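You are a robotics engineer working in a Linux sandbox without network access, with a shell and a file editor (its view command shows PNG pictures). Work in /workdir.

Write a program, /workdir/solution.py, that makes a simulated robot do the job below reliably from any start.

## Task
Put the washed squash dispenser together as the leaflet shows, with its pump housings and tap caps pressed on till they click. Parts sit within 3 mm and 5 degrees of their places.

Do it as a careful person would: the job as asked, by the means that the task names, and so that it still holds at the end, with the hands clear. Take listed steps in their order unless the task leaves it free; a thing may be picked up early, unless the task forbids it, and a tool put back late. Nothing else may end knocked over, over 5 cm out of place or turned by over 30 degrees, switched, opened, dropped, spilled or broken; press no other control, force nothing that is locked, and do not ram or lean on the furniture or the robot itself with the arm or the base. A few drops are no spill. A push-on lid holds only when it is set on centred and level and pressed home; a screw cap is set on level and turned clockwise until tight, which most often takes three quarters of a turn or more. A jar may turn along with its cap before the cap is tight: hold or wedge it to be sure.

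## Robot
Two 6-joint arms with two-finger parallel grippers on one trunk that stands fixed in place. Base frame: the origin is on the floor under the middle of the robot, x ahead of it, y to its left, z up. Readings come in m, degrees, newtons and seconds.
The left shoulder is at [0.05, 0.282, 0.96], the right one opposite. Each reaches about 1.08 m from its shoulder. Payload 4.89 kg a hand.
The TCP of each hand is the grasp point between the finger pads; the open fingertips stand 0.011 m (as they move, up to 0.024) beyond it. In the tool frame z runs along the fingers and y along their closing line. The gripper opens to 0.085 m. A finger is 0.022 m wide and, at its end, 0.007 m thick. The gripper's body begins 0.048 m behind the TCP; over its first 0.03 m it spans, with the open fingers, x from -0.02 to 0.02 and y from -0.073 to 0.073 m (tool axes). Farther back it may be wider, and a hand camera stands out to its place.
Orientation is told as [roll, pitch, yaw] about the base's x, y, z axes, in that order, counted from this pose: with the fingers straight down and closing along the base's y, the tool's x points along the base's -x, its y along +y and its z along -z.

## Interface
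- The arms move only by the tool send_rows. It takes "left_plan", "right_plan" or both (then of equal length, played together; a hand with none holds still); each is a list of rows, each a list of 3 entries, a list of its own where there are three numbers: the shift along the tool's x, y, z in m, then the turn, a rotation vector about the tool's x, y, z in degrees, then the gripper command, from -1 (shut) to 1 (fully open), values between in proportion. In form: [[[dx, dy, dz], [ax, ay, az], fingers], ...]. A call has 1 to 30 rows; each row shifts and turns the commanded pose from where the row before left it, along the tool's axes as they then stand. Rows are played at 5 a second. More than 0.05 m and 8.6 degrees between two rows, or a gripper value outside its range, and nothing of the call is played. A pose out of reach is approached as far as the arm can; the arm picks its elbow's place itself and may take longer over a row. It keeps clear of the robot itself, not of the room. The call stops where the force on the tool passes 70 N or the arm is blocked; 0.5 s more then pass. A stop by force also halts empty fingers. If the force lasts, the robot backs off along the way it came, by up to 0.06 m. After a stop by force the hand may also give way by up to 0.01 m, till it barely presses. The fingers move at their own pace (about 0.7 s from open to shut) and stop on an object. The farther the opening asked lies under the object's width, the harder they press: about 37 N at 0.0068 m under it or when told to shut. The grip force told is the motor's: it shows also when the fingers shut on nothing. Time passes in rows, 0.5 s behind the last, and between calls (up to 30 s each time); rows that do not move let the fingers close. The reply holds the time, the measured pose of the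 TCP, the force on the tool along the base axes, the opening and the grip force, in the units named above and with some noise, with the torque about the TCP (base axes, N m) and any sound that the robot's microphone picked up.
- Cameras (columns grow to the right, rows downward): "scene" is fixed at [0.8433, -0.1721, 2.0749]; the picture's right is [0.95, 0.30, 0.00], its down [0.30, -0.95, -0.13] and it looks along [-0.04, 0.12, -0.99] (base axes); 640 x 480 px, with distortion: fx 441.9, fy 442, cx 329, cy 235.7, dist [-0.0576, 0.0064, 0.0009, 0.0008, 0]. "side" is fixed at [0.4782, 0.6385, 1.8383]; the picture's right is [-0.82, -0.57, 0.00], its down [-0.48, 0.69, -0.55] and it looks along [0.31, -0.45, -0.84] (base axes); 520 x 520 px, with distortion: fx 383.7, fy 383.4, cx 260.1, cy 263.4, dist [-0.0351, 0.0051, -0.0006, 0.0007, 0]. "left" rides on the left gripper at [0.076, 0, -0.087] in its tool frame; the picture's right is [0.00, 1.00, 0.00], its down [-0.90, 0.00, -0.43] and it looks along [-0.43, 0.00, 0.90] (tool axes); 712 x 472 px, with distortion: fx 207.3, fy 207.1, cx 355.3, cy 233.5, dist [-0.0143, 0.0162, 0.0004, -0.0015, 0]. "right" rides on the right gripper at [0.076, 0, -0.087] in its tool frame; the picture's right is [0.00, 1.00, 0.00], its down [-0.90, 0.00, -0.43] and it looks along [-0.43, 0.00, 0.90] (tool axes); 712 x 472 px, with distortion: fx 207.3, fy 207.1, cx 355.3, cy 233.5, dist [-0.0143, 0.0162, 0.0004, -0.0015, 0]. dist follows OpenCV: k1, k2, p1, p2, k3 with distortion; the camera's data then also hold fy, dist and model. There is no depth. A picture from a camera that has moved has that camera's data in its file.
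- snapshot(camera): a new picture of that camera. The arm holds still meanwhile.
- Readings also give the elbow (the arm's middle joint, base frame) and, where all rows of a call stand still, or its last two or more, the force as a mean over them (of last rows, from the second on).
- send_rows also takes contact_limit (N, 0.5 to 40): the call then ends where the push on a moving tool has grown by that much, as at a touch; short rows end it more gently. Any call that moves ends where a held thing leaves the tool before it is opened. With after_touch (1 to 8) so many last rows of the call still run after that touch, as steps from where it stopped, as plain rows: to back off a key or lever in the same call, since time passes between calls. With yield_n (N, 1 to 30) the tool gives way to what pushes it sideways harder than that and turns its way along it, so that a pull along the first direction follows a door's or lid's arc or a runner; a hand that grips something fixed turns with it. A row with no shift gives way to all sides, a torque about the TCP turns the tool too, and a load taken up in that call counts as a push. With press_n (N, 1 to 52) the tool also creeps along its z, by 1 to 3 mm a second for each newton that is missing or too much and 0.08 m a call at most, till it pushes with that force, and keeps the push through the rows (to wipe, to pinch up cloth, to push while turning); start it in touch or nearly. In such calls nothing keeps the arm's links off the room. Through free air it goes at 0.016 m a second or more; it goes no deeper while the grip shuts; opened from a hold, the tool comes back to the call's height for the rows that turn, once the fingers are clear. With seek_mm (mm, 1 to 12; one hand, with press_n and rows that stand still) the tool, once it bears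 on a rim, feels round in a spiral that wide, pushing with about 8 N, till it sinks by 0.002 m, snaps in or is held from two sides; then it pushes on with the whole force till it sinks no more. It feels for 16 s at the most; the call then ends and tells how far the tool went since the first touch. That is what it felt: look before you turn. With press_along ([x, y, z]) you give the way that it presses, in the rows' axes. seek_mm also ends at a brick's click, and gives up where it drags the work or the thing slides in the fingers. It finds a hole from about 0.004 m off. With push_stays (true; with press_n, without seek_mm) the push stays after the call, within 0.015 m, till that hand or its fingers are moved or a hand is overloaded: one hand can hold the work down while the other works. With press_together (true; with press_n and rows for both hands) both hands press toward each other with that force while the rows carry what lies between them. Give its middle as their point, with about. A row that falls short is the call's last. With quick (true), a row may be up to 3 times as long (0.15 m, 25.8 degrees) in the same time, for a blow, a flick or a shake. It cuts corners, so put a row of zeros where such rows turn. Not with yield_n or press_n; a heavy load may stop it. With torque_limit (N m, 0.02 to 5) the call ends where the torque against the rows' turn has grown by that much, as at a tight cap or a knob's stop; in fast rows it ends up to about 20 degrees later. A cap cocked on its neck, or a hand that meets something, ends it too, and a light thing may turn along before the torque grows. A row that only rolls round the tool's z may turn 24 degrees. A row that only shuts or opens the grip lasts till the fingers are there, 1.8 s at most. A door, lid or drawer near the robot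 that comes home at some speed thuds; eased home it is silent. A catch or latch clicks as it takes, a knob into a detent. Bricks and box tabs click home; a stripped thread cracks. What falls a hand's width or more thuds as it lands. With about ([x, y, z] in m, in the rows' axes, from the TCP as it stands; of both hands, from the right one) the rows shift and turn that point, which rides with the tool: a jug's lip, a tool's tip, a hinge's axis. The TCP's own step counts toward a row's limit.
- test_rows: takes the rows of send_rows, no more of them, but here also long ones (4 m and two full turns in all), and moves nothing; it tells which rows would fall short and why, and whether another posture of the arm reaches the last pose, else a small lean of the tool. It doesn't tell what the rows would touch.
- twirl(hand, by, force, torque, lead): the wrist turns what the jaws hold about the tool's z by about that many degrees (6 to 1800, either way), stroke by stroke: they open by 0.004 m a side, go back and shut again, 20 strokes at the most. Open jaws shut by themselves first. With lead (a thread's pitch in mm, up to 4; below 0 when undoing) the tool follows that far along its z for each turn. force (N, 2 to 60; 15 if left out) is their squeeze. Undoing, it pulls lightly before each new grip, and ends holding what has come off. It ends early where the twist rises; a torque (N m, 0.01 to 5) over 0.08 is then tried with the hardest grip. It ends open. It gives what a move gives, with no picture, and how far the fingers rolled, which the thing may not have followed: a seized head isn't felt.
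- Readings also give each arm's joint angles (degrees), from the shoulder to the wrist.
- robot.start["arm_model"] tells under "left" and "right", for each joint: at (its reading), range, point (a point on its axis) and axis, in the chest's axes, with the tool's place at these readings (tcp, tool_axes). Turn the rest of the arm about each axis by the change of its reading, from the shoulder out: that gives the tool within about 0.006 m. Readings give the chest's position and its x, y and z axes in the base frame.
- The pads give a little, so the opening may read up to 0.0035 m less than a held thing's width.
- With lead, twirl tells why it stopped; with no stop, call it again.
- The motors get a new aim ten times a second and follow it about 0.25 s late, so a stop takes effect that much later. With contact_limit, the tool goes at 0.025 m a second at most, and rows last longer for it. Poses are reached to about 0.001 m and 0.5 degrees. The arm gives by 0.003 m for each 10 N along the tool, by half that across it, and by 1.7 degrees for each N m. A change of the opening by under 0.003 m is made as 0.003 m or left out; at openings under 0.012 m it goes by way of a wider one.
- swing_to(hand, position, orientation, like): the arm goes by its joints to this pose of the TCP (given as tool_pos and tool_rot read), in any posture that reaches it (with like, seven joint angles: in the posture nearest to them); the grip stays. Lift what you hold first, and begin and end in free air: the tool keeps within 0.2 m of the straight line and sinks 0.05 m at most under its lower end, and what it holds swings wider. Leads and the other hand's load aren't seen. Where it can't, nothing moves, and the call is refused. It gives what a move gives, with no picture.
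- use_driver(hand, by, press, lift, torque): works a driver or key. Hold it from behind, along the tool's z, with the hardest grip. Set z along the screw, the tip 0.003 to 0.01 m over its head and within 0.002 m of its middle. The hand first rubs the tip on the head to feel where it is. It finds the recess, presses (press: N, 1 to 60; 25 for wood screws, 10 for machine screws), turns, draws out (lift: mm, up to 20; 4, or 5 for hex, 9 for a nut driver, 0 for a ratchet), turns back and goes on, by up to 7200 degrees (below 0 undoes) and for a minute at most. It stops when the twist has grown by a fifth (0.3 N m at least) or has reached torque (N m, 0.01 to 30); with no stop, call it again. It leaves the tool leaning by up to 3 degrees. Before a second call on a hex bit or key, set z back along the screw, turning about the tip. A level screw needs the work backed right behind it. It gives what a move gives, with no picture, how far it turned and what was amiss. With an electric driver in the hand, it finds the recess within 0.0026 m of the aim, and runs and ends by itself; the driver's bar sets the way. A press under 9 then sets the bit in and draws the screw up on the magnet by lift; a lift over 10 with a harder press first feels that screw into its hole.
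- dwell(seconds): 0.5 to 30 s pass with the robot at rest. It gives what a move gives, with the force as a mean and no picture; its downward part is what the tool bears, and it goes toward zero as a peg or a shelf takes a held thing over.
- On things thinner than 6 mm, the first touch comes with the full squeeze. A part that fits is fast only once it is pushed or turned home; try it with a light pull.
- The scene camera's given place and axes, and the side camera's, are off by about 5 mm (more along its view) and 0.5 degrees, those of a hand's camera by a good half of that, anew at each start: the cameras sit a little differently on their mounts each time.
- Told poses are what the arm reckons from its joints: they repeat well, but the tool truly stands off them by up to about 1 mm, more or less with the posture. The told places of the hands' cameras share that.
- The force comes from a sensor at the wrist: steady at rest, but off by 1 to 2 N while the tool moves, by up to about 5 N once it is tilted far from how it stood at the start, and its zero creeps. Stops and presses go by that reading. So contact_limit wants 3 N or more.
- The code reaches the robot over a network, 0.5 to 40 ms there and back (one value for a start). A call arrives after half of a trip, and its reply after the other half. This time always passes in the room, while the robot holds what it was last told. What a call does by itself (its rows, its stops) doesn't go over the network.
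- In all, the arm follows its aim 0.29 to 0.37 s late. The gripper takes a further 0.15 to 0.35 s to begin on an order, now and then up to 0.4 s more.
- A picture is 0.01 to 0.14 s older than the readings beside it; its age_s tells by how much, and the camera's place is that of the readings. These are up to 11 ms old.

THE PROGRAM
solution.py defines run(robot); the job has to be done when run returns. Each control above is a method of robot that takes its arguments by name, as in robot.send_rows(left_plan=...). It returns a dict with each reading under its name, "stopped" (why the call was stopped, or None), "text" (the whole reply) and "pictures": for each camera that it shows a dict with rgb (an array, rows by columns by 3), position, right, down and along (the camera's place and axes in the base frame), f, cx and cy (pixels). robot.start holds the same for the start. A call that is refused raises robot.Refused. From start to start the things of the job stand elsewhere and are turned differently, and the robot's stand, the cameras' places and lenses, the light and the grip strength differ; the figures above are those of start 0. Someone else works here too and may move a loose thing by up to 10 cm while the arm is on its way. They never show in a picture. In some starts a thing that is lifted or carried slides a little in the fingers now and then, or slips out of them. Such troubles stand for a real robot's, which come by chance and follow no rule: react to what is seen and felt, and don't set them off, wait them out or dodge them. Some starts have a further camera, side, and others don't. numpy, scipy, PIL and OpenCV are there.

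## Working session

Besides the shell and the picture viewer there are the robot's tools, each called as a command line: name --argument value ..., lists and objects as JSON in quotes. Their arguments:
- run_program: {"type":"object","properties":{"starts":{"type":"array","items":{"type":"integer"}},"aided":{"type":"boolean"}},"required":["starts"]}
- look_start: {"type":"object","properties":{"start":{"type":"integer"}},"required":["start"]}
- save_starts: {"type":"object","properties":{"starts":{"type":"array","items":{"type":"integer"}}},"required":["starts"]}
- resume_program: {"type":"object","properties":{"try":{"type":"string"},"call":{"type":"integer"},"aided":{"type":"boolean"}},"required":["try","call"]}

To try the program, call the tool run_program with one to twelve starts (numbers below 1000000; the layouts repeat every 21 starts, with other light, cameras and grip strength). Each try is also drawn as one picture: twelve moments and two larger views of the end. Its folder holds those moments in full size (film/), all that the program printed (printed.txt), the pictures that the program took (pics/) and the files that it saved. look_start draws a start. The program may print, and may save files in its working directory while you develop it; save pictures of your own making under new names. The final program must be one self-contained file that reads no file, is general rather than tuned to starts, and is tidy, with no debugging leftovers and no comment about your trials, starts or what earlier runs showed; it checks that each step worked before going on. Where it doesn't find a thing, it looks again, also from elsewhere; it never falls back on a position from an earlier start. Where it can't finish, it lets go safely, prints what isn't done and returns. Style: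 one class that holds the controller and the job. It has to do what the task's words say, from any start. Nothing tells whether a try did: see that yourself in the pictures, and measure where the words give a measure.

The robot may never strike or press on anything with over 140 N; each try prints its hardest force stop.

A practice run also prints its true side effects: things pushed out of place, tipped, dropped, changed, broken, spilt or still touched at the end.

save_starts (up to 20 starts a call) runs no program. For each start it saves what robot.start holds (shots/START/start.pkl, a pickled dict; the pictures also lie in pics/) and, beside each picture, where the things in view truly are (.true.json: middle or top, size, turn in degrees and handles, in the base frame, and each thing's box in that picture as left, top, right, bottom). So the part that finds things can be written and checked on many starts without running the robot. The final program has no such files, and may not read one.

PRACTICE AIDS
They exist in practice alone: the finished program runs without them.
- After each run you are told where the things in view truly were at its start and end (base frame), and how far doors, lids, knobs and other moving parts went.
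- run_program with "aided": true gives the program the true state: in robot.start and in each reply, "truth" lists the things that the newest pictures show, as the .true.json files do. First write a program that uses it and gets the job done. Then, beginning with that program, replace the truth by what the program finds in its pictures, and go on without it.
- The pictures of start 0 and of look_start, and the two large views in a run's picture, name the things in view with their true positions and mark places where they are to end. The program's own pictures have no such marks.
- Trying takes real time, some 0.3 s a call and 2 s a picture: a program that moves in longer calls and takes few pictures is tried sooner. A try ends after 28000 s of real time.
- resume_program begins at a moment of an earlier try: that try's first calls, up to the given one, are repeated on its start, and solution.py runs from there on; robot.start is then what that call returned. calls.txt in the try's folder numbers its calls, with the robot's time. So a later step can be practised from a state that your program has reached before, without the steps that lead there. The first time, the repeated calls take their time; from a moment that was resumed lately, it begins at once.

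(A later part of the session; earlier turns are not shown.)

```bash
cd /workdir && cat src/d_cameras.py src/e_finder.py
```

```text
# ---------------------------------------------------------------- cameras

# Each channel is a mix of red, green and blue in which a part stands out from what lies round it.
CHANNELS = {"dark": (-0.5, -0.5, 0), "light": (0.33, 0.33, 0.33), "any": (0.33, 0.33, 0.33),
            "white": (0, 0, 1), "red": (1, -1.3, 0), "blue": (-0.55, 0, 1), "steel": (-1.1, 0, 1.6)}


def make_view(picture, pose):
    rgb = np.asarray(picture["rgb"])
    return Record(rgb=rgb, pose=pose, focal=np.array([picture["f"], picture.get("fy", picture["f"])]),
                  centre=np.array([picture["cx"], picture["cy"]]), dist=np.array(picture.get("dist", [0.0] * 5)),
                  free=np.ones(rgb.shape[:2], np.uint8), channels={})


def project(view, points):
    local = (points - view.pose[:3, 3]) @ view.pose[:3, :3]
    depth = np.maximum(local[..., 2], 1e-3)
    x, y = local[..., 0] / depth, local[..., 1] / depth
    r2 = np.minimum(x * x + y * y, 5.0)
    k1, k2, p1, p2, k3 = view.dist
    gain = 1 + r2 * (k1 + r2 * (k2 + r2 * k3))
    bent = np.stack([x * gain + 2 * p1 * x * y + p2 * (r2 + 2 * x * x),
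                     y * gain + p1 * (r2 + 2 * y * y) + 2 * p2 * x * y], -1)
    return np.clip(bent * view.focal + view.centre, -5000, 5000)


def sample(image, pixels, mode=cv2.INTER_LINEAR):
    grid = pixels.astype(np.float32).reshape(-1, pixels.shape[-2], 2)
    values = cv2.remap(image, grid, None, mode, borderMode=cv2.BORDER_CONSTANT, borderValue=0)
    return values.reshape(pixels.shape[:-1] + image.shape[2:])


def cover(view, points, margin=3):
    """Mark the convex hull of these points as hiding what lies behind it."""
    hull = cv2.convexHull(project(view, points).astype(np.int32))
    cv2.fillConvexPoly(view.free, hull, 0)
    cv2.polylines(view.free, [hull], True, 0, 2 * margin + 1)


def channel(view, name):
    if name not in view.channels:
        mix = view.rgb.astype(np.float32) @ np.array(CHANNELS[name], np.float32)
        view.channels[name] = cv2.GaussianBlur(mix, (0, 0), 0.6)
    return view.channels[name]


def match_edges(view, edges, pose, reach):
    """For each visible outline point the nearest strong edge along its normal in the picture."""
    steps = np.arange(-reach - 1, reach + 1.01, 0.25)
    found = []
    for points, tangents, outs, colour in edges(apply(inverse(pose), view.pose[:3, 3]) / MM):
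        if not len(points):
            continue
        world = apply(pose, points * MM)
        pixels = project(view, world)
        seen = sample(view.free, pixels, cv2.INTER_NEAREST) > 0
        if not seen.any():
            continue
        world, pixels = world[seen], pixels[seen]
        along = project(view, world + 1e-4 * tangents[seen] @ pose[:3, :3].T) - pixels
        along /= np.linalg.norm(along, axis=1, keepdims=True) + 1e-12
        normal = along[:, ::-1] * [-1, 1]
        outward = project(view, world + 1e-4 * outs[seen] @ pose[:3, :3].T) - pixels
        normal *= np.where((normal * outward).sum(1) < 0, -1, 1)[:, None]
        line = pixels[:, None] + steps[:, None] * normal[:, None]
        profile = sum(sample(channel(view, colour), line + k * along[:, None], cv2.INTER_CUBIC) for k in (-1, 0, 1)) / 3
        drop = profile[:, :-4] - profile[:, 4:]
        if colour == "any":
            drop = np.abs(drop)
        before, here, after = drop[:, :-2], drop[:, 1:-1], drop[:, 2:]
        merit = here * ((here >= before) & (here > after)) * np.exp(-0.5 * (steps[3:-3] / reach) ** 2)
        best = np.arange(len(merit)), merit.argmax(1)
        offset = steps[3:-3][best[1]] + 0.125 * (before - after)[best] / np.minimum((before - 2 * here + after)[best], -1e-6)
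        strength = np.where(merit[best] > 0, here[best], 0)
        found.append(np.c_[points[seen] * MM, pixels + np.clip(offset, -reach - 1, reach + 1)[:, None] * normal, normal, strength])
    return np.vstack(found) if found else np.zeros((0, 8))


def fit(edges, views, guess, spread, reaches=(5, 3, 2, 1.5), pivot=frame()):
    """Move a part from the guess till its outline lies on the edges in the views.

    spread: how far the guess may be off along (mm) and about (degrees) the axes of the pivot, a frame
    on the part. reaches: how far edges are sought in each round (pixels)."""
    def moved(x):
        return guess @ pivot @ frame(x[:3] * MM, spin(x[3:])) @ inverse(pivot)

    def misses(x):
        pose = moved(x)
        return np.concatenate([((project(view, apply(pose, m[:, :3])) - m[:, 3:5]) * m[:, 5:7]).sum(1)
                               for view, m in zip(views, matches)])

    x, stiffness = np.zeros(6), 1 / np.maximum(spread, 1e-3) ** 2
    for reach in reaches:
        matches = [match_edges(view, edges, moved(x), reach) for view in views]
        strength = np.concatenate([m[:, 7] for m in matches])
        if len(strength) < 8:
            return Record(pose=guess, score=0.0, count=0)
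        trust = np.clip((strength - 2) / 10, 0, 1)
        miss = misses(x)
        slope = np.stack([(misses(x + 1e-3 * step) - miss) / 1e-3 for step in np.eye(6)], 1)
        change = np.zeros(6)
        for width in np.geomspace(reach, max(0.35, reach / 6), 6):
            weight = trust / (1 + ((miss + slope @ change) / width) ** 2) / max(1.0, reach / 2) ** 2
            normal = slope.T @ (slope * weight[:, None]) + np.diag(stiffness)
            change = -np.linalg.solve(normal, slope.T @ (weight * miss) + stiffness * x)
        x = x + change
    good = (np.abs(misses(x)) < 0.8) & (strength > 4)
    return Record(pose=moved(x), score=good.mean(), count=int(good.sum()))


def camera_mount(picture):
    """Where a hand's camera truly sits, from how it sees the open fingers."""
    seen = fit(gripper_edges, [make_view(picture, CAMERA_MOUNT)], np.eye(4), [3, 3, 3, 0.3, 0.3, 0.3], (20, 14, 8, 4, 2, 1.5))
    return inverse(seen.pose) @ CAMERA_MOUNT


# ---------------------------------------------------------------- finding parts on the table

COLOURS = ("red", "blue", "dark", "pale")


def plane(area, cell, z=0.0, border=0):
    """A grid of points at the height z over an area and so many cells beyond it."""
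    counts = [int(half / cell) + border for half in area.half]
    x, y = np.meshgrid(*(cell * np.arange(-count, count + 1) for count in counts), indexing="ij")
    return apply(area.pose, np.stack([x, y, np.full_like(x, z)], -1).reshape(-1, 3)).reshape(*x.shape, 3)


def tell_colours(view, table):
    """Note for each pixel how far it is red, blue, dark or pale beside the wood of the table."""
    levels = np.log(cv2.GaussianBlur(view.rgb.astype(np.float32), (0, 0), 0.6) + 12)
    pixels = project(view, plane(table, 0.01))
    wood = sample(levels, pixels)[sample(view.free, pixels, cv2.INTER_NEAREST) > 0]
    wood = wood if len(wood) > 20 else levels.reshape(-1, 3)
    warmth = wood[:, 0] - wood[:, 2]
    r, g, b = np.moveaxis(levels - np.median(wood[warmth >= np.median(warmth)], 0), -1, 0)
    red = np.clip((r - g - 0.1) / 0.35, 0, 1)
    blue = np.clip((b - r - 0.55) / 0.4, 0, 1)
    grey = np.clip((b - r - 0.1) / 0.17, 0, 1) * (1 - blue)
    dim, black = (np.clip((-(r + g + b) / 3 - start) / 0.35, 0, 1) for start in (0.15, 0.5))
    dark = np.maximum(dim * grey, black * (1 - red) * (1 - blue))
    view.colours = np.stack([red, blue, dark, grey * (1 - black)], -1).astype(np.float32)


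def colours_at(views, points):
    """For a grid of points: how far the views agree on each colour, and how far one of them rules it out."""
    total, weights, absent = 0, 1e-6, 0
    for view in views:
        pixels = project(view, points)
        seen, colours = sample(view.free, pixels, cv2.INTER_NEAREST)[..., None], sample(view.colours, pixels)
        weight = seen / ((points - view.pose[:3, 3]) ** 2).sum(-1, keepdims=True)
        total, weights = total + weight * colours, weights + weight
        absent = np.maximum(absent, seen * (1 - colours))
    return Record(present=np.float32(total / weights), absent=np.float32(np.where(weights > 1e-3, absent, 0.6)))


def candidates(sort, views, area, count, rest):
    """Likely poses in the area, with their scores: there each of the part's solids is filled with
    its colour, and that colour ends round it. rest: how the part lies on the table."""
    corners = apply(rest, sort.skin)
    size = np.hypot(corners[:, 0], corners[:, 1]).max()
    cell = 0.002 if size < 0.04 else 0.004
    period = sort.period if tilt_of(rest) % 180 < 1 else 360
    yaws = np.arange(0, max(period, 1), np.degrees(2.5 * cell / size))
    heights = corners[:, 2].min() + np.ptp(corners[:, 2]) * np.array([0.1, 0.45, 0.9])
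    border = int(size / cell) + 6
    layers = [colours_at(views, plane(area, cell, z, border)) for z in heights]
    near = np.stack([plane(Record(pose=np.eye(4), half=(0, 0)), cell, z, border) for z in heights])

    def share(images, masks):
        return sum(cv2.filter2D(image, -1, mask / masks.sum())[border:-border, border:-border]
                   for image, mask in zip(images, masks) if mask.any())

    def match(solid, points):
        colour, depth = COLOURS.index(solid.colour), distance(solid, points) / cell
        inside = np.clip(0.5 - depth, 0, 1)
        round_it = (np.abs(depth - 2.8) < 1.3) * (inside.max((1, 2), keepdims=True) > 0.5)
        return (share([layer.present[..., colour] for layer in layers], inside)
                * share([layer.absent[..., colour] for layer in layers], 1.0 * round_it) ** 2)

    places = plane(area, cell)
    for sector in np.array_split(yaws, max(1, period // 60)):
        scores = [np.min([match(solid, apply(inverse(upright(yaw=yaw) @ rest), near))
                          for solid in sort.solids if solid.colour], 0) for yaw in sector]
        best, which = np.max(scores, 0), np.argmax(scores, 0)
        for _ in range(count):
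            at = np.unravel_index(best.argmax(), best.shape)
            yield Record(score=best[at], pose=upright(places[at], yaw_of(area.pose) + sector[which[at]]) @ rest)
            best[np.linalg.norm(places - places[at], axis=-1) < max(size, 0.015)] = -1


def ring_votes(views, points, cell, inner, outer):
    """For a grid of points: how well the views show a pale ring with these radii round each."""
    spokes = plane(Record(pose=frame(), half=(outer, outer)), cell, border=2)[..., :2]
    radii = np.linalg.norm(spokes, axis=-1, keepdims=True) + 1e-9
    rise, fall = (np.exp(-((radii - radius) / cell) ** 2) for radius in (inner, outer))
    template = spokes / radii * (rise / rise.sum() - fall / fall.sum())
    votes, weights = 0, 3
    for view in views:
        pixels = project(view, points)
        weight = cv2.erode(sample(view.free, pixels, cv2.INTER_NEAREST), None) / ((points - view.pose[:3, 3]) ** 2).sum(-1)
        slopes = np.array(np.gradient(sample(channel(view, "white"), pixels)))
        votes, weights = votes + weight * slopes / np.sqrt((slopes**2).sum(0) + 9), weights + weight
    return np.float32(sum(cv2.filter2D(votes[axis] / weights, -1, template[..., axis]) for axis in (0, 1)))


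def bowl_candidates(views, area, count, cell=0.002, border=70):
    """Likely poses of the clear bowls, by the collar round their hole and the mouth of their tap."""
    collars = ring_votes(views, plane(area, cell, 0.0097), cell, 0.0296, 0.035)
    taps = ring_votes(views, plane(area, cell, 0.044, border), cell, 0.0075, 0.0123)
    places, yaws = plane(area, cell), np.radians(np.arange(360))
    for _ in range(count):
        at = np.unravel_index(collars.argmax(), collars.shape)
        circle = np.add(at, border) + TAP[0] * MM / cell * np.c_[np.cos(yaws), np.sin(yaws)]
        tap = sample(taps, circle[:, ::-1])
        yield Record(score=collars[at] * tap.max() / 2, pose=upright(places[at], yaw_of(area.pose) + tap.argmax()))
        collars[np.linalg.norm(places - places[at], axis=-1) < 0.06] = -1


def on_table(sort, slack):
    """How far a fit may move a part that stands on the table (mm, degrees)."""
    return [slack, slack, 0.5, 0.01, 0.01, 0.01 if sort.period == ROUND else slack]


def find(sort, views, area, count=1):
    """The best poses of a sort of part in the area, by its colours and its outline together."""
    found = bowl_candidates(views, area, count + 2) if sort is BOWL else candidates(sort, views, area, count + 2, frame(sort.foot * UP))
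    found = sorted(found, key=lambda each: -each.score)[:count + 6]
    for each in found if sort.edges else ():
        outline = fit(sort.edges, views, each.pose, on_table(sort, 4))
        each.pose, each.score = outline.pose, each.score * outline.score
    chosen = []
    for each in sorted(found, key=lambda each: -each.score):
        if not any(overlap(sort, each.pose, other.pose) for other in chosen):
            chosen.append(each)
    return chosen[:count]


def overlap(sort, first, second):
    middle, body = apply(inverse(second) @ first, sort.solids[0].centre), sort.solids[0]
    return np.hypot(*(middle - body.centre)[:2]) < 1.9 * (body.half[:2].min() + body.radius)
```

```bash
cd /workdir && sed -n 1,330p src/f_job.py
```

```text
# ---------------------------------------------------------------- the job

WORK_AREA = Record(pose=frame([-0.06, 0, 0]), half=(0.255, 0.67))
SURVEY = [(-0.26, 0.44), (-0.02, 0.4), (-0.1, 0.1), (-0.26, 0.16), (-0.26, -0.16), (-0.1, -0.1), (-0.02, -0.4), (-0.26, -0.44)]
SURVEY_SHIFTS = [(0, 0), (0.09, 0.07), (-0.04, -0.09)]
SPARE_SPOTS = np.array([[upright([x, y, 0], yaw) for yaw in range(0, 360, 30)]
                        for x in (-0.22, -0.15, -0.08, -0.01) for y in np.arange(-0.56, 0.57, 0.07)])
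DETOUR = 4.0
TOUCH = 4
TRIES = 8


class Assembler:
    """Controls the two arms, one at a time, and does the job."""

    def __init__(self, robot):
        self.robot = robot
        self.reply = robot.start
        self.mounts = {hand: camera_mount(robot.start["pictures"][hand]) for hand in SIDE}
        self.hand = "left"
        self.aim = self.tool()
        self.fingers = OPEN
        self.base = None
        self.parts = []
        self.load = None
        self.clicked = False
        self.surveys = 0

    # ------------------------------------------------------------ readings

    def tool(self, hand=None):
        hand = hand or self.hand
        return frame(self.reply[hand + "_tool_pos"], turn("xyz", self.reply[hand + "_tool_rot"]) @ FINGERS_DOWN)

    def gap(self, hand=None):
        return self.reply[(hand or self.hand) + "_finger_gap"]

    def force(self):
        return np.array(self.reply[self.hand + "_wrist_force"])

    def look(self, camera=None):
        """A new view, by default from the working hand, without what the gripper hides."""
        camera = camera or self.hand
        picture = self.robot.snapshot(camera=camera)["pictures"][camera]
        if camera not in SIDE:
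            return make_view(picture, frame(picture["position"], np.transpose([picture[key] for key in ("right", "down", "along")])))
        view = make_view(picture, self.tool(camera) @ self.mounts[camera])
        for block in hand_blocks(self.gap(camera)):
            cover(view, apply(self.tool(camera), block), 1)
        return view

    # ------------------------------------------------------------ moving

    def play(self, poses, **options):
        """Send tool poses as rows. False where a touch ended them."""
        while poses:
            rows = []
            for pose in poses[:30]:
                step = inverse(self.aim) @ pose
                rows.append([step[:3, 3].tolist(), spin_of(step[:3, :3]).tolist(), 2 * self.fingers / OPEN - 1])
                self.aim = pose
            self.reply = self.robot.send_rows(**{self.hand + "_plan": rows}, **options)
            self.clicked |= "snap" in self.reply["text"]
            stop, played = self.reply["stopped"], len(rows)
            if stop:
                self.aim = self.tool()
                played = apart(np.array(poses[:30]), self.aim).argmin()
            if self.load and self.gap() < self.load.grasp.width - min(0.005, self.load.grasp.width / 2):
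                lost, self.load = self.load.part, None
                raise RuntimeError(f"the {lost.kind.name} slipped out of the fingers")
            if stop and "left the tool" not in stop:
                if "contact_limit" not in options:
                    raise RuntimeError(f"the arm was stopped: {stop}")
                return False
            poses = poses[played:]
        return True

    def move(self, pose, step=0.03, still=0, **options):
        """Go on a straight line."""
        start = self.aim
        shift, twist = pose[:3, 3] - start[:3, 3], spin_of(pose[:3, :3] @ start[:3, :3].T)
        count = int(max(np.linalg.norm(shift) / step, np.linalg.norm(twist) / 8)) + 1
        line = [frame(start[:3, 3] + shift * part, spin(twist * part) @ start[:3, :3]) for part in np.arange(1, count + 1) / count]
        return self.play(line + [pose] * still, **options)

    def rise(self, height, step=0.015):
        """Go straight up, or as far up as the arm reaches."""
        self.aim = self.tool()
        line = shifted(np.array([self.aim] * 8), np.linspace(0, height, 8)[:, None] * UP)
        spans = np.hypot(*posture_for(self.hand, line)[:, 1:3].T)
        self.move(line[spans <= max(STRETCH - 0.002, spans[0])][-1], step, still=2)

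    def lower(self, depth, limit=TOUCH, step=0.002):
        """Go straight down till something is touched. True where nothing was."""
        return self.move(shifted(self.aim, -depth * UP), step, contact_limit=limit)

    def swing(self, pose):
        """Go by the joints on a route that is clear of everything known."""
        path = self.route(posture_for(self.hand, self.tool()), posture_for(self.hand, pose))
        self.aim = self.tool()
        self.play([*arm_at(self.hand, path)[0], pose, pose])

    def hover(self, pose, tries=4):
        """Come down to the pose from a little above till the hand stands exactly there."""
        for done in range(tries):
            self.play([shifted(pose, 0.005 * UP), pose, pose, pose])
            tool, gain = self.tool(), 1 / (done + 1)
            miss = pose[:3, 3] - tool[:3, 3]
            self.aim = frame(pose[:3, 3] - gain * miss, spin(gain * spin_of(tool[:3, :3] @ pose[:3, :3].T)) @ pose[:3, :3])
            if np.hypot(*miss[:2]) < 0.3 * MM:
                break
        self.aim = frame(tool[:3, 3], self.aim[:3, :3])

    def press(self, free, force, done, way=-UP):
        """Push harder step by step, and only along the way, till it is done or the force is reached.

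        free: the force on the hand when it touches nothing."""
        for _ in range(60):
            push = self.force() - free
            if done() or push[2] > force:
                break
            step = (way * (push[2] + 3) + push) * [0.22, 0.22, 0.6]
            self.move(shifted(self.aim, np.clip(step, -2.5, 2.5) * MM), still=2)
        return done()

    def ease_off(self, lift=0.0):
        """End a push."""
        self.move(frame(self.tool()[:3, 3] + lift * UP, self.aim[:3, :3]), still=1)

    def grip(self, gap):
        self.fingers = min(gap, OPEN)
        self.play([self.aim])

    def park(self):
        self.swing(frame([0.42, 0.3 * SIDE[self.hand], 1.02], FINGERS_DOWN))

    def use(self, hand):
        """Rest the working arm where it is the other's turn."""
        if hand != self.hand:
            self.park()
            self.hand = hand
            self.aim = self.tool()
            self.fingers = min(self.gap(), OPEN)

    # ------------------------------------------------------------ keeping clear

    def clearances(self, hand, postures, gap, target=None):
        """For each posture how far arm, hand and load stay from each solid. The fingers may touch the target."""
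        poses, corners = arm_at(hand, postures)
        fingers = finger_balls(gap)
        balls = np.vstack([fingers, body_balls(gap)])
        if self.load:
            balls = np.vstack([balls, np.pad(apply(self.load.held, self.load.part.kind.skin), ((0, 0), (0, 1)))])
        forearm = np.linspace(corners[:, 0], corners[:, 1], 7, axis=1)
        wrist = np.linspace(corners[:, 1], corners[:, 2], 3, axis=1)
        centres = np.concatenate([apply(poses, balls[:, :3]), forearm, wrist, corners[:, 3:]], 1)
        radii = np.pad(balls[:, 3], (0, 11), constant_values=0.062)
        things = [(np.eye(4), [TRUNK, RESTING_ARM[hand]], 0, 0)]
        if self.base:
            things.append((self.base.pose, ROOM + BASE.solids, 0, 0))
        things += [(part.pose, part.kind.solids, len(fingers) * (part is target), 0.003 * (not part.seat and part is not target))
                   for part in self.parts if not (self.load and part is self.load.part)]
        room = []
        for pose, solids, first, doubt in things:
            local = apply(inverse(pose), centres[:, first:])
            room += [(distance(solid, local) - radii[first:]).min(1) - doubt for solid in solids]
        return np.stack(room, 1)

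    def costs(self, hand, poses, gap, height=0.0, target=None):
        """How awkward each tool pose is when it is reached from that height; endless where it can't be."""
        flat = poses.reshape(-1, 4, 4)
        postures = posture_for(hand, flat)
        cost = strain(postures) + strain(posture_for(hand, shifted(flat, height * UP))) / 2
        reached = np.isfinite(cost)
        if reached.any():
            room = self.clearances(hand, postures[reached], gap, target)
            cost[reached] += np.where(room.min(1) < MM, np.inf, 2 * (np.clip(1 - room / 0.02, 0, 1) ** 2).sum(1))
        return cost.reshape(poses.shape[:-2])

    def effort(self, hand, poses):
        """A small cost for the way that the arm has to go to these poses."""
        change = np.abs(posture_for(hand, poses) - posture_for(hand, self.tool(hand)))
        return 0.2 * (hand != self.hand) + np.sqrt(change @ [0.001, 0.1, 0.1, 0.001, 0.001, 0.001])

    def route(self, start, end):
        """The postures from start to end that arch no higher than it takes to keep clear."""
        gap = max(self.fingers, self.gap())
        at_ends = self.clearances(self.hand, np.array([start, end]), gap).min(0)
        heavy = self.load and self.load.part.kind.heavy
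        arches = sorted(product((0, 0.05, 0.1, 0.16, 0.23, 0.3), repeat=2), key=sum)
        for margin, drawn_in, (first, last) in product((0.03, 0.012), (1, 0.75, 0.5), arches):
            vias = [raised(start, first), raised(end, last)]
            if drawn_in < 1:
                vias[1:1] = [via * [1, drawn_in, 1, 1, 1, 1] for via in vias]
            path = through(self.hand, [start, *vias, end], 0.025 if heavy else 0.04)
            between = np.vstack([path, (path[1:] + path[:-1]) / 2])
            if (self.clearances(self.hand, between, gap) > np.minimum(margin, at_ends - 0.004)).all():
                return path
        raise RuntimeError("there is no clear way for the arm")

    def vantage(self, pose, back=0.0, aside=0.0):
        """A clear pose near this one to look from: moved back from where the fingers point, aside and, if need be, up."""
        ahead = pose[:3, 2] * [1, 1, 0]
        shift = aside * pose[:3, 1] - back * ahead / (np.linalg.norm(ahead) + 1e-9)
        shifts = [share * shift + height * UP for share in (1, 0.6, 0.3, 0) for height in (0, 0.02, 0.045)]
        poses = shifted(np.array([pose] * len(shifts)), np.array(shifts))
        postures = posture_for(self.hand, poses)
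        good = np.isfinite(strain(postures, 0.2)) & (self.clearances(self.hand, postures, max(self.fingers, self.gap())).min(1) > 0.008)
        return poses[good.argmax()] if good.any() else pose

    # ------------------------------------------------------------ finding things

    def work_area(self):
        return Record(pose=self.base.pose @ WORK_AREA.pose, half=WORK_AREA.half)

    def find_base(self):
        """Find the base in the scene camera's picture, else in those of the resting hands."""
        area = Record(pose=frame([0.85, 0, TABLE]), half=(0.45, 0.9))
        for cameras in (["scene"], SIDE):
            views = [self.look(camera) for camera in cameras]
            for view in views:
                tell_colours(view, area)
            found = find(BASE, views, area)[0]
            if found.score > 0.12:
                self.base = Record(kind=BASE, pose=found.pose)
                return
        raise RuntimeError("the dispenser's base is not to be seen")

    def view_over(self, place):
        """A picture of the table from above a place in the base's frame; None where no hand gets there."""
        point = apply(self.base.pose, [*place, 0])
        choices = list(product((0.28, 0.35, 0.42), range(0, 360, 15), (26, 40)))
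        poses = np.array([frame(point + height * UP, leaning(heading, lean)) for height, heading, lean in choices])
        liking = np.array([5 * height - np.cos(np.radians(heading - yaw_of(self.base.pose))) for height, heading, _ in choices])
        costs = {hand: self.costs(hand, shifted(poses, -0.03 * UP), OPEN, 0.03) + liking + self.effort(hand, poses) for hand in SIDE}
        hand = min(SIDE, key=lambda hand: costs[hand].min())
        if np.isinf(costs[hand].min()):
            return None
        self.use(hand)
        self.fingers = OPEN
        self.swing(poses[costs[hand].argmin()])
        return self.look()

    def survey(self):
        """Look the table over and note where the base and the loose parts are; again from elsewhere while one is missing."""
        self.parts = [part for part in self.parts if part.seat]
        views = []
        for _ in SURVEY_SHIFTS:
            shift = SURVEY_SHIFTS[self.surveys % len(SURVEY_SHIFTS)]
            self.surveys += 1
            new = [view for place in SURVEY[::SIDE[self.hand]] if (view := self.view_over(np.add(place, shift)))]
            for view in new:
                tell_colours(view, self.work_area())
            if not views:
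                self.measure_base(new)
            for part in [self.base, *self.parts]:
                self.hide(part, new)
            views += new
            self.take_stock(views)
            if not any(self.missing(sort) for sort in SEARCH_ORDER):
                return

    def missing(self, sort):
        return (LEAFLET_ORDER.count(sort) or 1) - sum(part.kind is sort for part in self.parts)

    def measure_base(self, views):
        guesses = [shifted(self.base.pose, [x, y, 0]) for x, y in ((0, 0), *product((-0.012, 0.012), repeat=2))]
        fits = [fit(self.guide(BASE), views, guess, [20, 20, 0.1, 0.01, 0.01, 4], (14, 9, 6, 4, 2.5, 1.5)) for guess in guesses]
        change = max(fits, key=lambda found: found.score).pose @ inverse(self.base.pose)
        for part in [self.base, *self.parts]:
            part.pose = change @ part.pose

    def take_stock(self, views):
        for sort in SEARCH_ORDER:
            for found in find(sort, views, self.work_area(), self.missing(sort)) if self.missing(sort) else ():
                if found.score > 0.09:
                    self.parts.append(Record(kind=sort, pose=found.pose, seat=None))
                    self.hide(self.parts[-1], views)

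    @staticmethod
    def hide(part, views):
        for view, solid in product(views, part.kind.solids):
            cover(view, apply(part.pose, skin(solid, 1)), 1)

    # ------------------------------------------------------------ planning

    def free_seats(self, sort):
        parents = [part for part in [self.base, *self.parts] if part.kind.name == sort.parent and (part is self.base or part.seat)]
        taken = [part.seat for part in self.parts if part.kind is sort and part.seat]
        return [Record(parent=parent, place=place) for parent, place in product(parents, sort.seats)
                if not any(seat.parent is parent and seat.place is place for seat in taken)]

    def free_spots(self, part):
        """Poses on the table for setting a part down meanwhile, and whether there is room at each."""
        points = apply(SPARE_SPOTS, part.kind.skin)
        room = (points[..., 0] > -0.3) & (np.abs(points[..., 1]) < 0.65)
        for other in [self.base, *self.parts]:
            local = apply(inverse(other.pose) @ self.base.pose, points)
            for solid in other.kind.solids if other is not part else ():
                room &= distance(solid, local) > 0.025
        return self.base.pose @ SPARE_SPOTS, room.all(-1)

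    def grasp_costs(self, sort, poses, height, target=None):
        """Costs and wrist rolls by hand, grasp and pose of the part."""
        tools = poses @ np.array([grasp.tool for grasp in sort.grasps])[:, None]
        openings = np.array([grasp.opening for grasp in sort.grasps])
        costs = np.zeros((2, *tools.shape[:2]))
        for (index, hand), opening in product(enumerate(SIDE), set(openings)):
            costs[index, openings == opening] = self.costs(hand, tools[openings == opening], opening, height, target)
        costs += np.array([grasp.cost for grasp in sort.grasps])[:, None]
        return Record(poses=poses, tools=tools, costs=costs, rolls=np.array([posture_for(hand, tools)[..., 5] for hand in SIDE]))

    def cheapest(self, part, starts, ends, extra, seat=None):
        """The cheapest way to take a part from one of its starting poses to one of the ends."""
        roll = np.abs(starts.rolls[..., None] - ends.rolls[:, :, None])
        total = starts.costs[..., None] + (ends.costs + extra)[:, :, None] + 0.003 * roll
        total[roll > (190 if part.kind.heavy else 360)] = np.inf
        hand, grasp, start, end = np.unravel_index(total.argmin(), total.shape)
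        return Record(cost=total.min(), part=part, hand=list(SIDE)[hand], grasp=part.kind.grasps[grasp],
                      start=starts.poses[start], end=ends.poses[end], seat=seat)

    def by_way_of_the_table(self, part, starts, seats):
        """The first leg for a part that has to be set down and gripped anew to get to a seat."""
        spots, free = self.free_spots(part)
        if not free.any():
            return Record(cost=np.inf)
        ends = self.grasp_costs(part.kind, spots[free], 0.06, part)
        alike = min(len(part.kind.turns), spots.shape[1])
```

```bash
cd /workdir && sed -n 331,620p src/f_job.py
```

```text
        last_leg = np.min([seat.costs.min(-1, keepdims=True) for seat in seats], 0)
        for _ in range(2):
            onward = np.full(free.shape, np.inf)
            onward[free] = (ends.costs + last_leg).min((0, 1)) + DETOUR
            onward = np.tile(onward.reshape(len(spots), alike, -1).min(1), alike)[free]
            last_leg = np.minimum(last_leg, (ends.costs + onward).min(-1, keepdims=True))
        return self.cheapest(part, starts, ends, onward)

    def plan(self, sort):
        """Which part of this sort to take next, with which hand and grasp, and where to."""
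        loose = [part for part in self.parts if part.kind is sort and not part.seat]
        if not loose:
            raise RuntimeError(f"no {sort.name} is to be seen")
        seats = self.free_seats(sort)
        ends = [self.grasp_costs(sort, shifted(seat.parent.pose @ seat.place @ sort.turns, 0.004 * UP), sort.above) for seat in seats]
        starts = [self.grasp_costs(sort, part.pose @ sort.turns, 0.05, part) for part in loose]
        for start in starts:
            start.costs += [self.effort(hand, start.tools) for hand in SIDE]
        ways = [self.cheapest(part, start, end, 4 * apart(part.pose, end.poses[0]) ** 2, seat)
                for part, start in zip(loose, starts) for seat, end in zip(seats, ends)]
        if min(way.cost for way in ways) > 3 * DETOUR:
            ways += [self.by_way_of_the_table(part, start, ends) for part, start in zip(loose, starts)]
        best = min(ways, key=lambda way: way.cost)
        if np.isinf(best.cost):
            raise RuntimeError(f"no hand gets the {sort.name} to its place")
        return best

    # ------------------------------------------------------------ taking a part

    def approach(self, sort):
        """Go over the next part and see that it is where it was. Gives the plan for it."""
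        seen = None
        for _ in range(4):
            way = self.plan(sort)
            if way.part is seen and way.hand == self.hand:
                break
            self.use(way.hand)
            self.fingers = way.grasp.opening
            self.swing(self.vantage(shifted(way.start @ way.grasp.tool, 0.055 * UP), back=0.035))
            found = fit(sort.edges, [self.look()], way.start, on_table(sort, 3), (8, 5, 3, 2, 1.5))
            if found.score < 0.4 or apart(found.pose, way.start) > 0.01:
                raise RuntimeError(f"the {sort.name} isn't where it was")
            seen, way.start, way.part.pose = way.part, found.pose, found.pose
        return way

    def take(self, way):
        tool = way.start @ way.grasp.tool
        self.fingers = way.grasp.opening
        self.swing(shifted(tool, 0.04 * UP))
        self.aim = self.tool()
        if not self.move(tool, 0.005, contact_limit=TOUCH + 1) and apart(self.tool(), tool) > 0.003:
            raise RuntimeError(f"something is in the way to the {way.part.kind.name}")
        self.grip(0)
        if abs(self.gap() - way.grasp.width) > 0.0025:
            raise RuntimeError(f"the fingers missed the {way.part.kind.name}")
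        held = inverse(self.tool()) @ way.start
        held[1, 3] -= apply(held, way.grasp.point)[1]
        self.load = Record(part=way.part, grasp=way.grasp, held=held)
        self.rise(0.05)
        self.measure_load(self.look())

    def measure_load(self, view):
        """Note how the part sits between the fingers, and whether it has slid there."""
        sort, pivot = self.load.part.kind, self.load.grasp.pivot
        guess, sideways = self.tool() @ self.load.held, 2 if sort is SEAL else 0.15
        found = fit(sort.held_edges, [view], guess, [2, sideways, 0.5, 0.5, 1, 1 if sort.period else 0.01], pivot=pivot)
        if found.score > 0.55:
            self.load.held = inverse(self.tool()) @ found.pose

    def let_go(self):
        """Ease off, open the fingers a little and draw the hand up."""
        grasp, self.load = self.load.grasp, None
        self.ease_off()
        self.grip(grasp.width + 0.009)
        self.rise(0.055)

    def set_down(self, pose):
        part = self.load.part
        goal = pose @ inverse(self.load.held)
        self.swing(shifted(goal, 0.03 * UP))
        self.aim = self.tool()
        if self.lower(0.04, step=0.003) and self.height_over(goal) > 0.002:
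            raise RuntimeError(f"the {part.kind.name} can't be set down there")
        part.pose = upright([*pose[:2, 3], TABLE], yaw_of(pose))
        self.let_go()

    # ------------------------------------------------------------ fitting a part

    def guide(self, sort):
        """The edges that show where a part of this sort belongs."""
        housings = [round(part.seat.place[1, 3] / MM) for part in self.parts if part.kind is HOUSING and part.seat]
        return sort.guide or (lambda eye: base_edges(eye, housings))

    def line_up(self, seat, place):
        """Carry the part over its seat and measure both there. Gives the tool's pose with the part seated."""
        part, views = self.load.part, []
        sort = part.kind
        for aside in (sort.aside, -sort.aside):
            over = shifted(seat.parent.pose @ place @ inverse(self.load.held), sort.above * UP)
            self.swing(self.vantage(over, 0.045, aside))
            views.append(self.look())
            self.measure_load(views[-1])
            if sort is not BOWL:
                self.hide(Record(kind=sort, pose=self.tool() @ self.load.held), views[-1:])
        turn_spread = 1 if sort.guide in (None, rim_edges) else 0.01
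        found = fit(self.guide(sort), views, seat.parent.pose, [2, 2, 0.7, 0.01, 0.01, turn_spread], (6, 4, 2.5, 1.5))
        if found.score > 0.3:
            seat.parent.pose = found.pose
        goal = seat.parent.pose @ place @ inverse(self.load.held)
        self.swing(shifted(goal, sort.above * UP))
        return goal

    def height_over(self, goal):
        return self.tool()[2, 3] - goal[2, 3]

    def feel_in(self, goal, hops=12):
        """Lower the part; where it lands on the rim, lift it and try where the opening is likeliest.
        Gives the force on the free hand once the part has gone in, else None."""
        sort = self.load.part.kind
        self.aim = self.tool()
        if not self.move(shifted(goal, (sort.rim + 0.008) * UP), 0.005, contact_limit=TOUCH):
            return None
        offsets = np.stack(np.meshgrid(*[np.linspace(-3, 3, 61) * MM] * 2), -1)
        radii = np.linalg.norm(offsets, axis=-1) / MM
        belief = np.exp(-0.5 * (radii / 0.7) ** 2) + 0.05 * np.exp(-0.5 * (radii / 1.5) ** 2)
        for hop in range(hops):
            chance = cv2.GaussianBlur(belief, (0, 0), 6 * sort.play / MM)
            shift = offsets.reshape(-1, 2)[chance.argmax()]
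            self.hover(shifted(goal, [*shift, sort.rim + 0.003]), 2 if hop else 4)
            free = self.force()
            self.lower(sort.rim + 0.006)
            if self.press(free, sort.probe, lambda: self.height_over(goal) < max(sort.rim / 2, sort.rim - 0.0027)):
                return free
            landed = (self.tool() - goal)[:2, 3]
            belief *= 1 - 0.9 * np.exp(-0.5 * (np.linalg.norm(offsets - landed, axis=-1) / sort.play) ** 4)
            self.ease_off(0.004)
        return None

    def press_home(self, goal, free, back):
        """Push the held part down till it is there or has clicked. True where it is home."""
        sort = self.load.part.kind
        depth = -4.5 * MM if sort.clicks else 1.2 * MM
        self.press(free, sort.force, lambda: self.height_over(goal) < depth or sort.clicks and self.clicked, sort.slant * back - UP)
        return self.clicked if sort.clicks else self.height_over(goal) < 2.5 * MM

    def fit_in(self, way):
        part, seat, sort = way.part, way.seat, way.part.kind
        place = upright(seat.place[:3, 3], yaw_of(inverse(seat.parent.pose) @ way.end))
        self.clicked = False
        for _ in range(2):
            goal = self.line_up(seat, place)
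            free = self.feel_in(goal)
            if free is not None:
                home = self.press_home(goal, free, seat.parent.pose[:3, 0])
                if home or sort.shoulders:
                    break
            self.ease_off()
            self.rise(sort.above - self.height_over(goal))
        else:
            raise RuntimeError(f"the {sort.name} doesn't go in")
        if sort is SEAL:
            place[2, 3] = DECK
        part.tight = sort is SEAL or not home or not sort.clicks and (self.force() - free)[2] > 8
        part.pose, part.seat, part.seen_from = seat.parent.pose @ place, seat, shifted(goal, 0.055 * UP)
        self.let_go()

    def push_down(self, part):
        """With a fingertip on either side of its middle, push a part that fits tightly down to its seat."""
        sort = part.kind
        gap, top = np.array(sort.shoulders) * MM
        choices = list(product(range(0, 360, 10), LEANS))
        poses = np.array([pinch(apply(part.pose, top * UP), heading, lean, gap) for heading, lean in choices])
        costs = self.costs(self.hand, poses, gap + 0.009, 0.05, part) + self.effort(self.hand, poses)
        if np.isinf(costs.min()):
            raise RuntimeError(f"the fingers don't get to the {sort.name}")
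        goal = poses[(costs + [LEANS[lean] for _, lean in choices]).argmin()]
        ahead = goal[:3, 2] * [1, 1, 0] / np.hypot(*goal[:2, 2])
        self.fingers = gap
        self.swing(shifted(goal, 0.045 * UP))
        for shift in (0.004, 0.009, -0.003):
            self.fingers = gap
            self.hover(shifted(goal, 0.031 * UP + shift * ahead), 2)
            free = self.force()
            self.lower(0.036, 6)
            self.press(free, 46, lambda: self.clicked if sort.clicks else
                       self.height_over(goal) < 0.5 * MM and (self.force() - free)[2] > 28)
            home = self.clicked if sort.clicks else self.height_over(goal) < 1.5 * MM
            self.ease_off()
            self.grip(gap + 0.004)
            self.rise(0.034 - self.height_over(goal))
            if home:
                break

    def sits(self, part):
        """Look from two sides whether the part is on its seat and no higher."""
        sort, views = part.kind, []
        for aside in (0.035, -0.035):
            self.swing(self.vantage(part.seen_from, 0.035, aside))
            views.append(self.look())
        found = max((fit(sort.edges, views, shifted(part.pose, height * UP), [2, 2, 3, 1.5, 1.5, 1 if sort.period else 0.01])
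                     for height in (0, 0.007, 0.014)), key=lambda each: each.score)
        return found.score > 0.3 and (found.pose - part.pose)[2, 3] < 0.004

    def settle(self, part):
        """See that a part on its seat is home, and push it there where it isn't."""
        for push in (part.tight, True):
            if push and part.kind.shoulders:
                self.push_down(part)
            if self.sits(part) and (self.clicked or not part.kind.clicks):
                return
        part.seat = None
        raise RuntimeError(f"the {part.kind.name} isn't home")

    # ------------------------------------------------------------ the whole job

    def recover(self):
        """After a mishap: get the hand empty and clear."""
        self.ease_off()
        if self.load:
            self.rise(0.03)
            spots, free = self.free_spots(self.load.part)
            tools = shifted(spots[free] @ inverse(self.load.held), 0.004 * UP)
            costs = self.costs(self.hand, tools, self.load.grasp.opening, 0.05) + self.effort(self.hand, tools)
            if np.isinf(costs.min(initial=np.inf)):
                raise RuntimeError(f"there is no room for the {self.load.part.kind.name}")
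            self.set_down(spots[free][costs.argmin()])
        else:
            self.load = None
            self.grip(max(self.fingers, self.gap() + 0.01))
            self.rise(0.08)

    def install(self, sort):
        """Bring one part of this sort to its seat, over again after each mishap."""
        in_order, way = True, None
        for _ in range(TRIES):
            try:
                if not in_order:
                    self.recover()
                    self.survey()
                    in_order = True
                if not (way and way.part.seat):
                    way = self.approach(sort)
                    self.take(way)
                    if not way.seat:
                        self.set_down(way.end)
                        continue
                    self.fit_in(way)
                self.use(way.hand)
                return self.settle(way.part)
            except RuntimeError as mishap:
                print(f"trying again: {mishap}")
                in_order = False
        raise RuntimeError(f"the {sort.name} couldn't be fitted")

    def left_to_do(self):
        return LEAFLET_ORDER[sum(part.seat is not None for part in self.parts):]

    def assemble(self):
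        for sort in self.left_to_do():
            self.install(sort)

    def run(self):
        try:
            self.use("right")
            self.park()
            self.find_base()
            self.survey()
            self.assemble()
        except (RuntimeError, self.robot.Refused) as trouble:
            print(f"stopped: {trouble}; not done: {', '.join(sort.name for sort in self.left_to_do())}")
            with suppress(RuntimeError, self.robot.Refused):
                self.recover()
        with suppress(RuntimeError, self.robot.Refused):
            self.park()


def run(robot):
    Assembler(robot).run()
```

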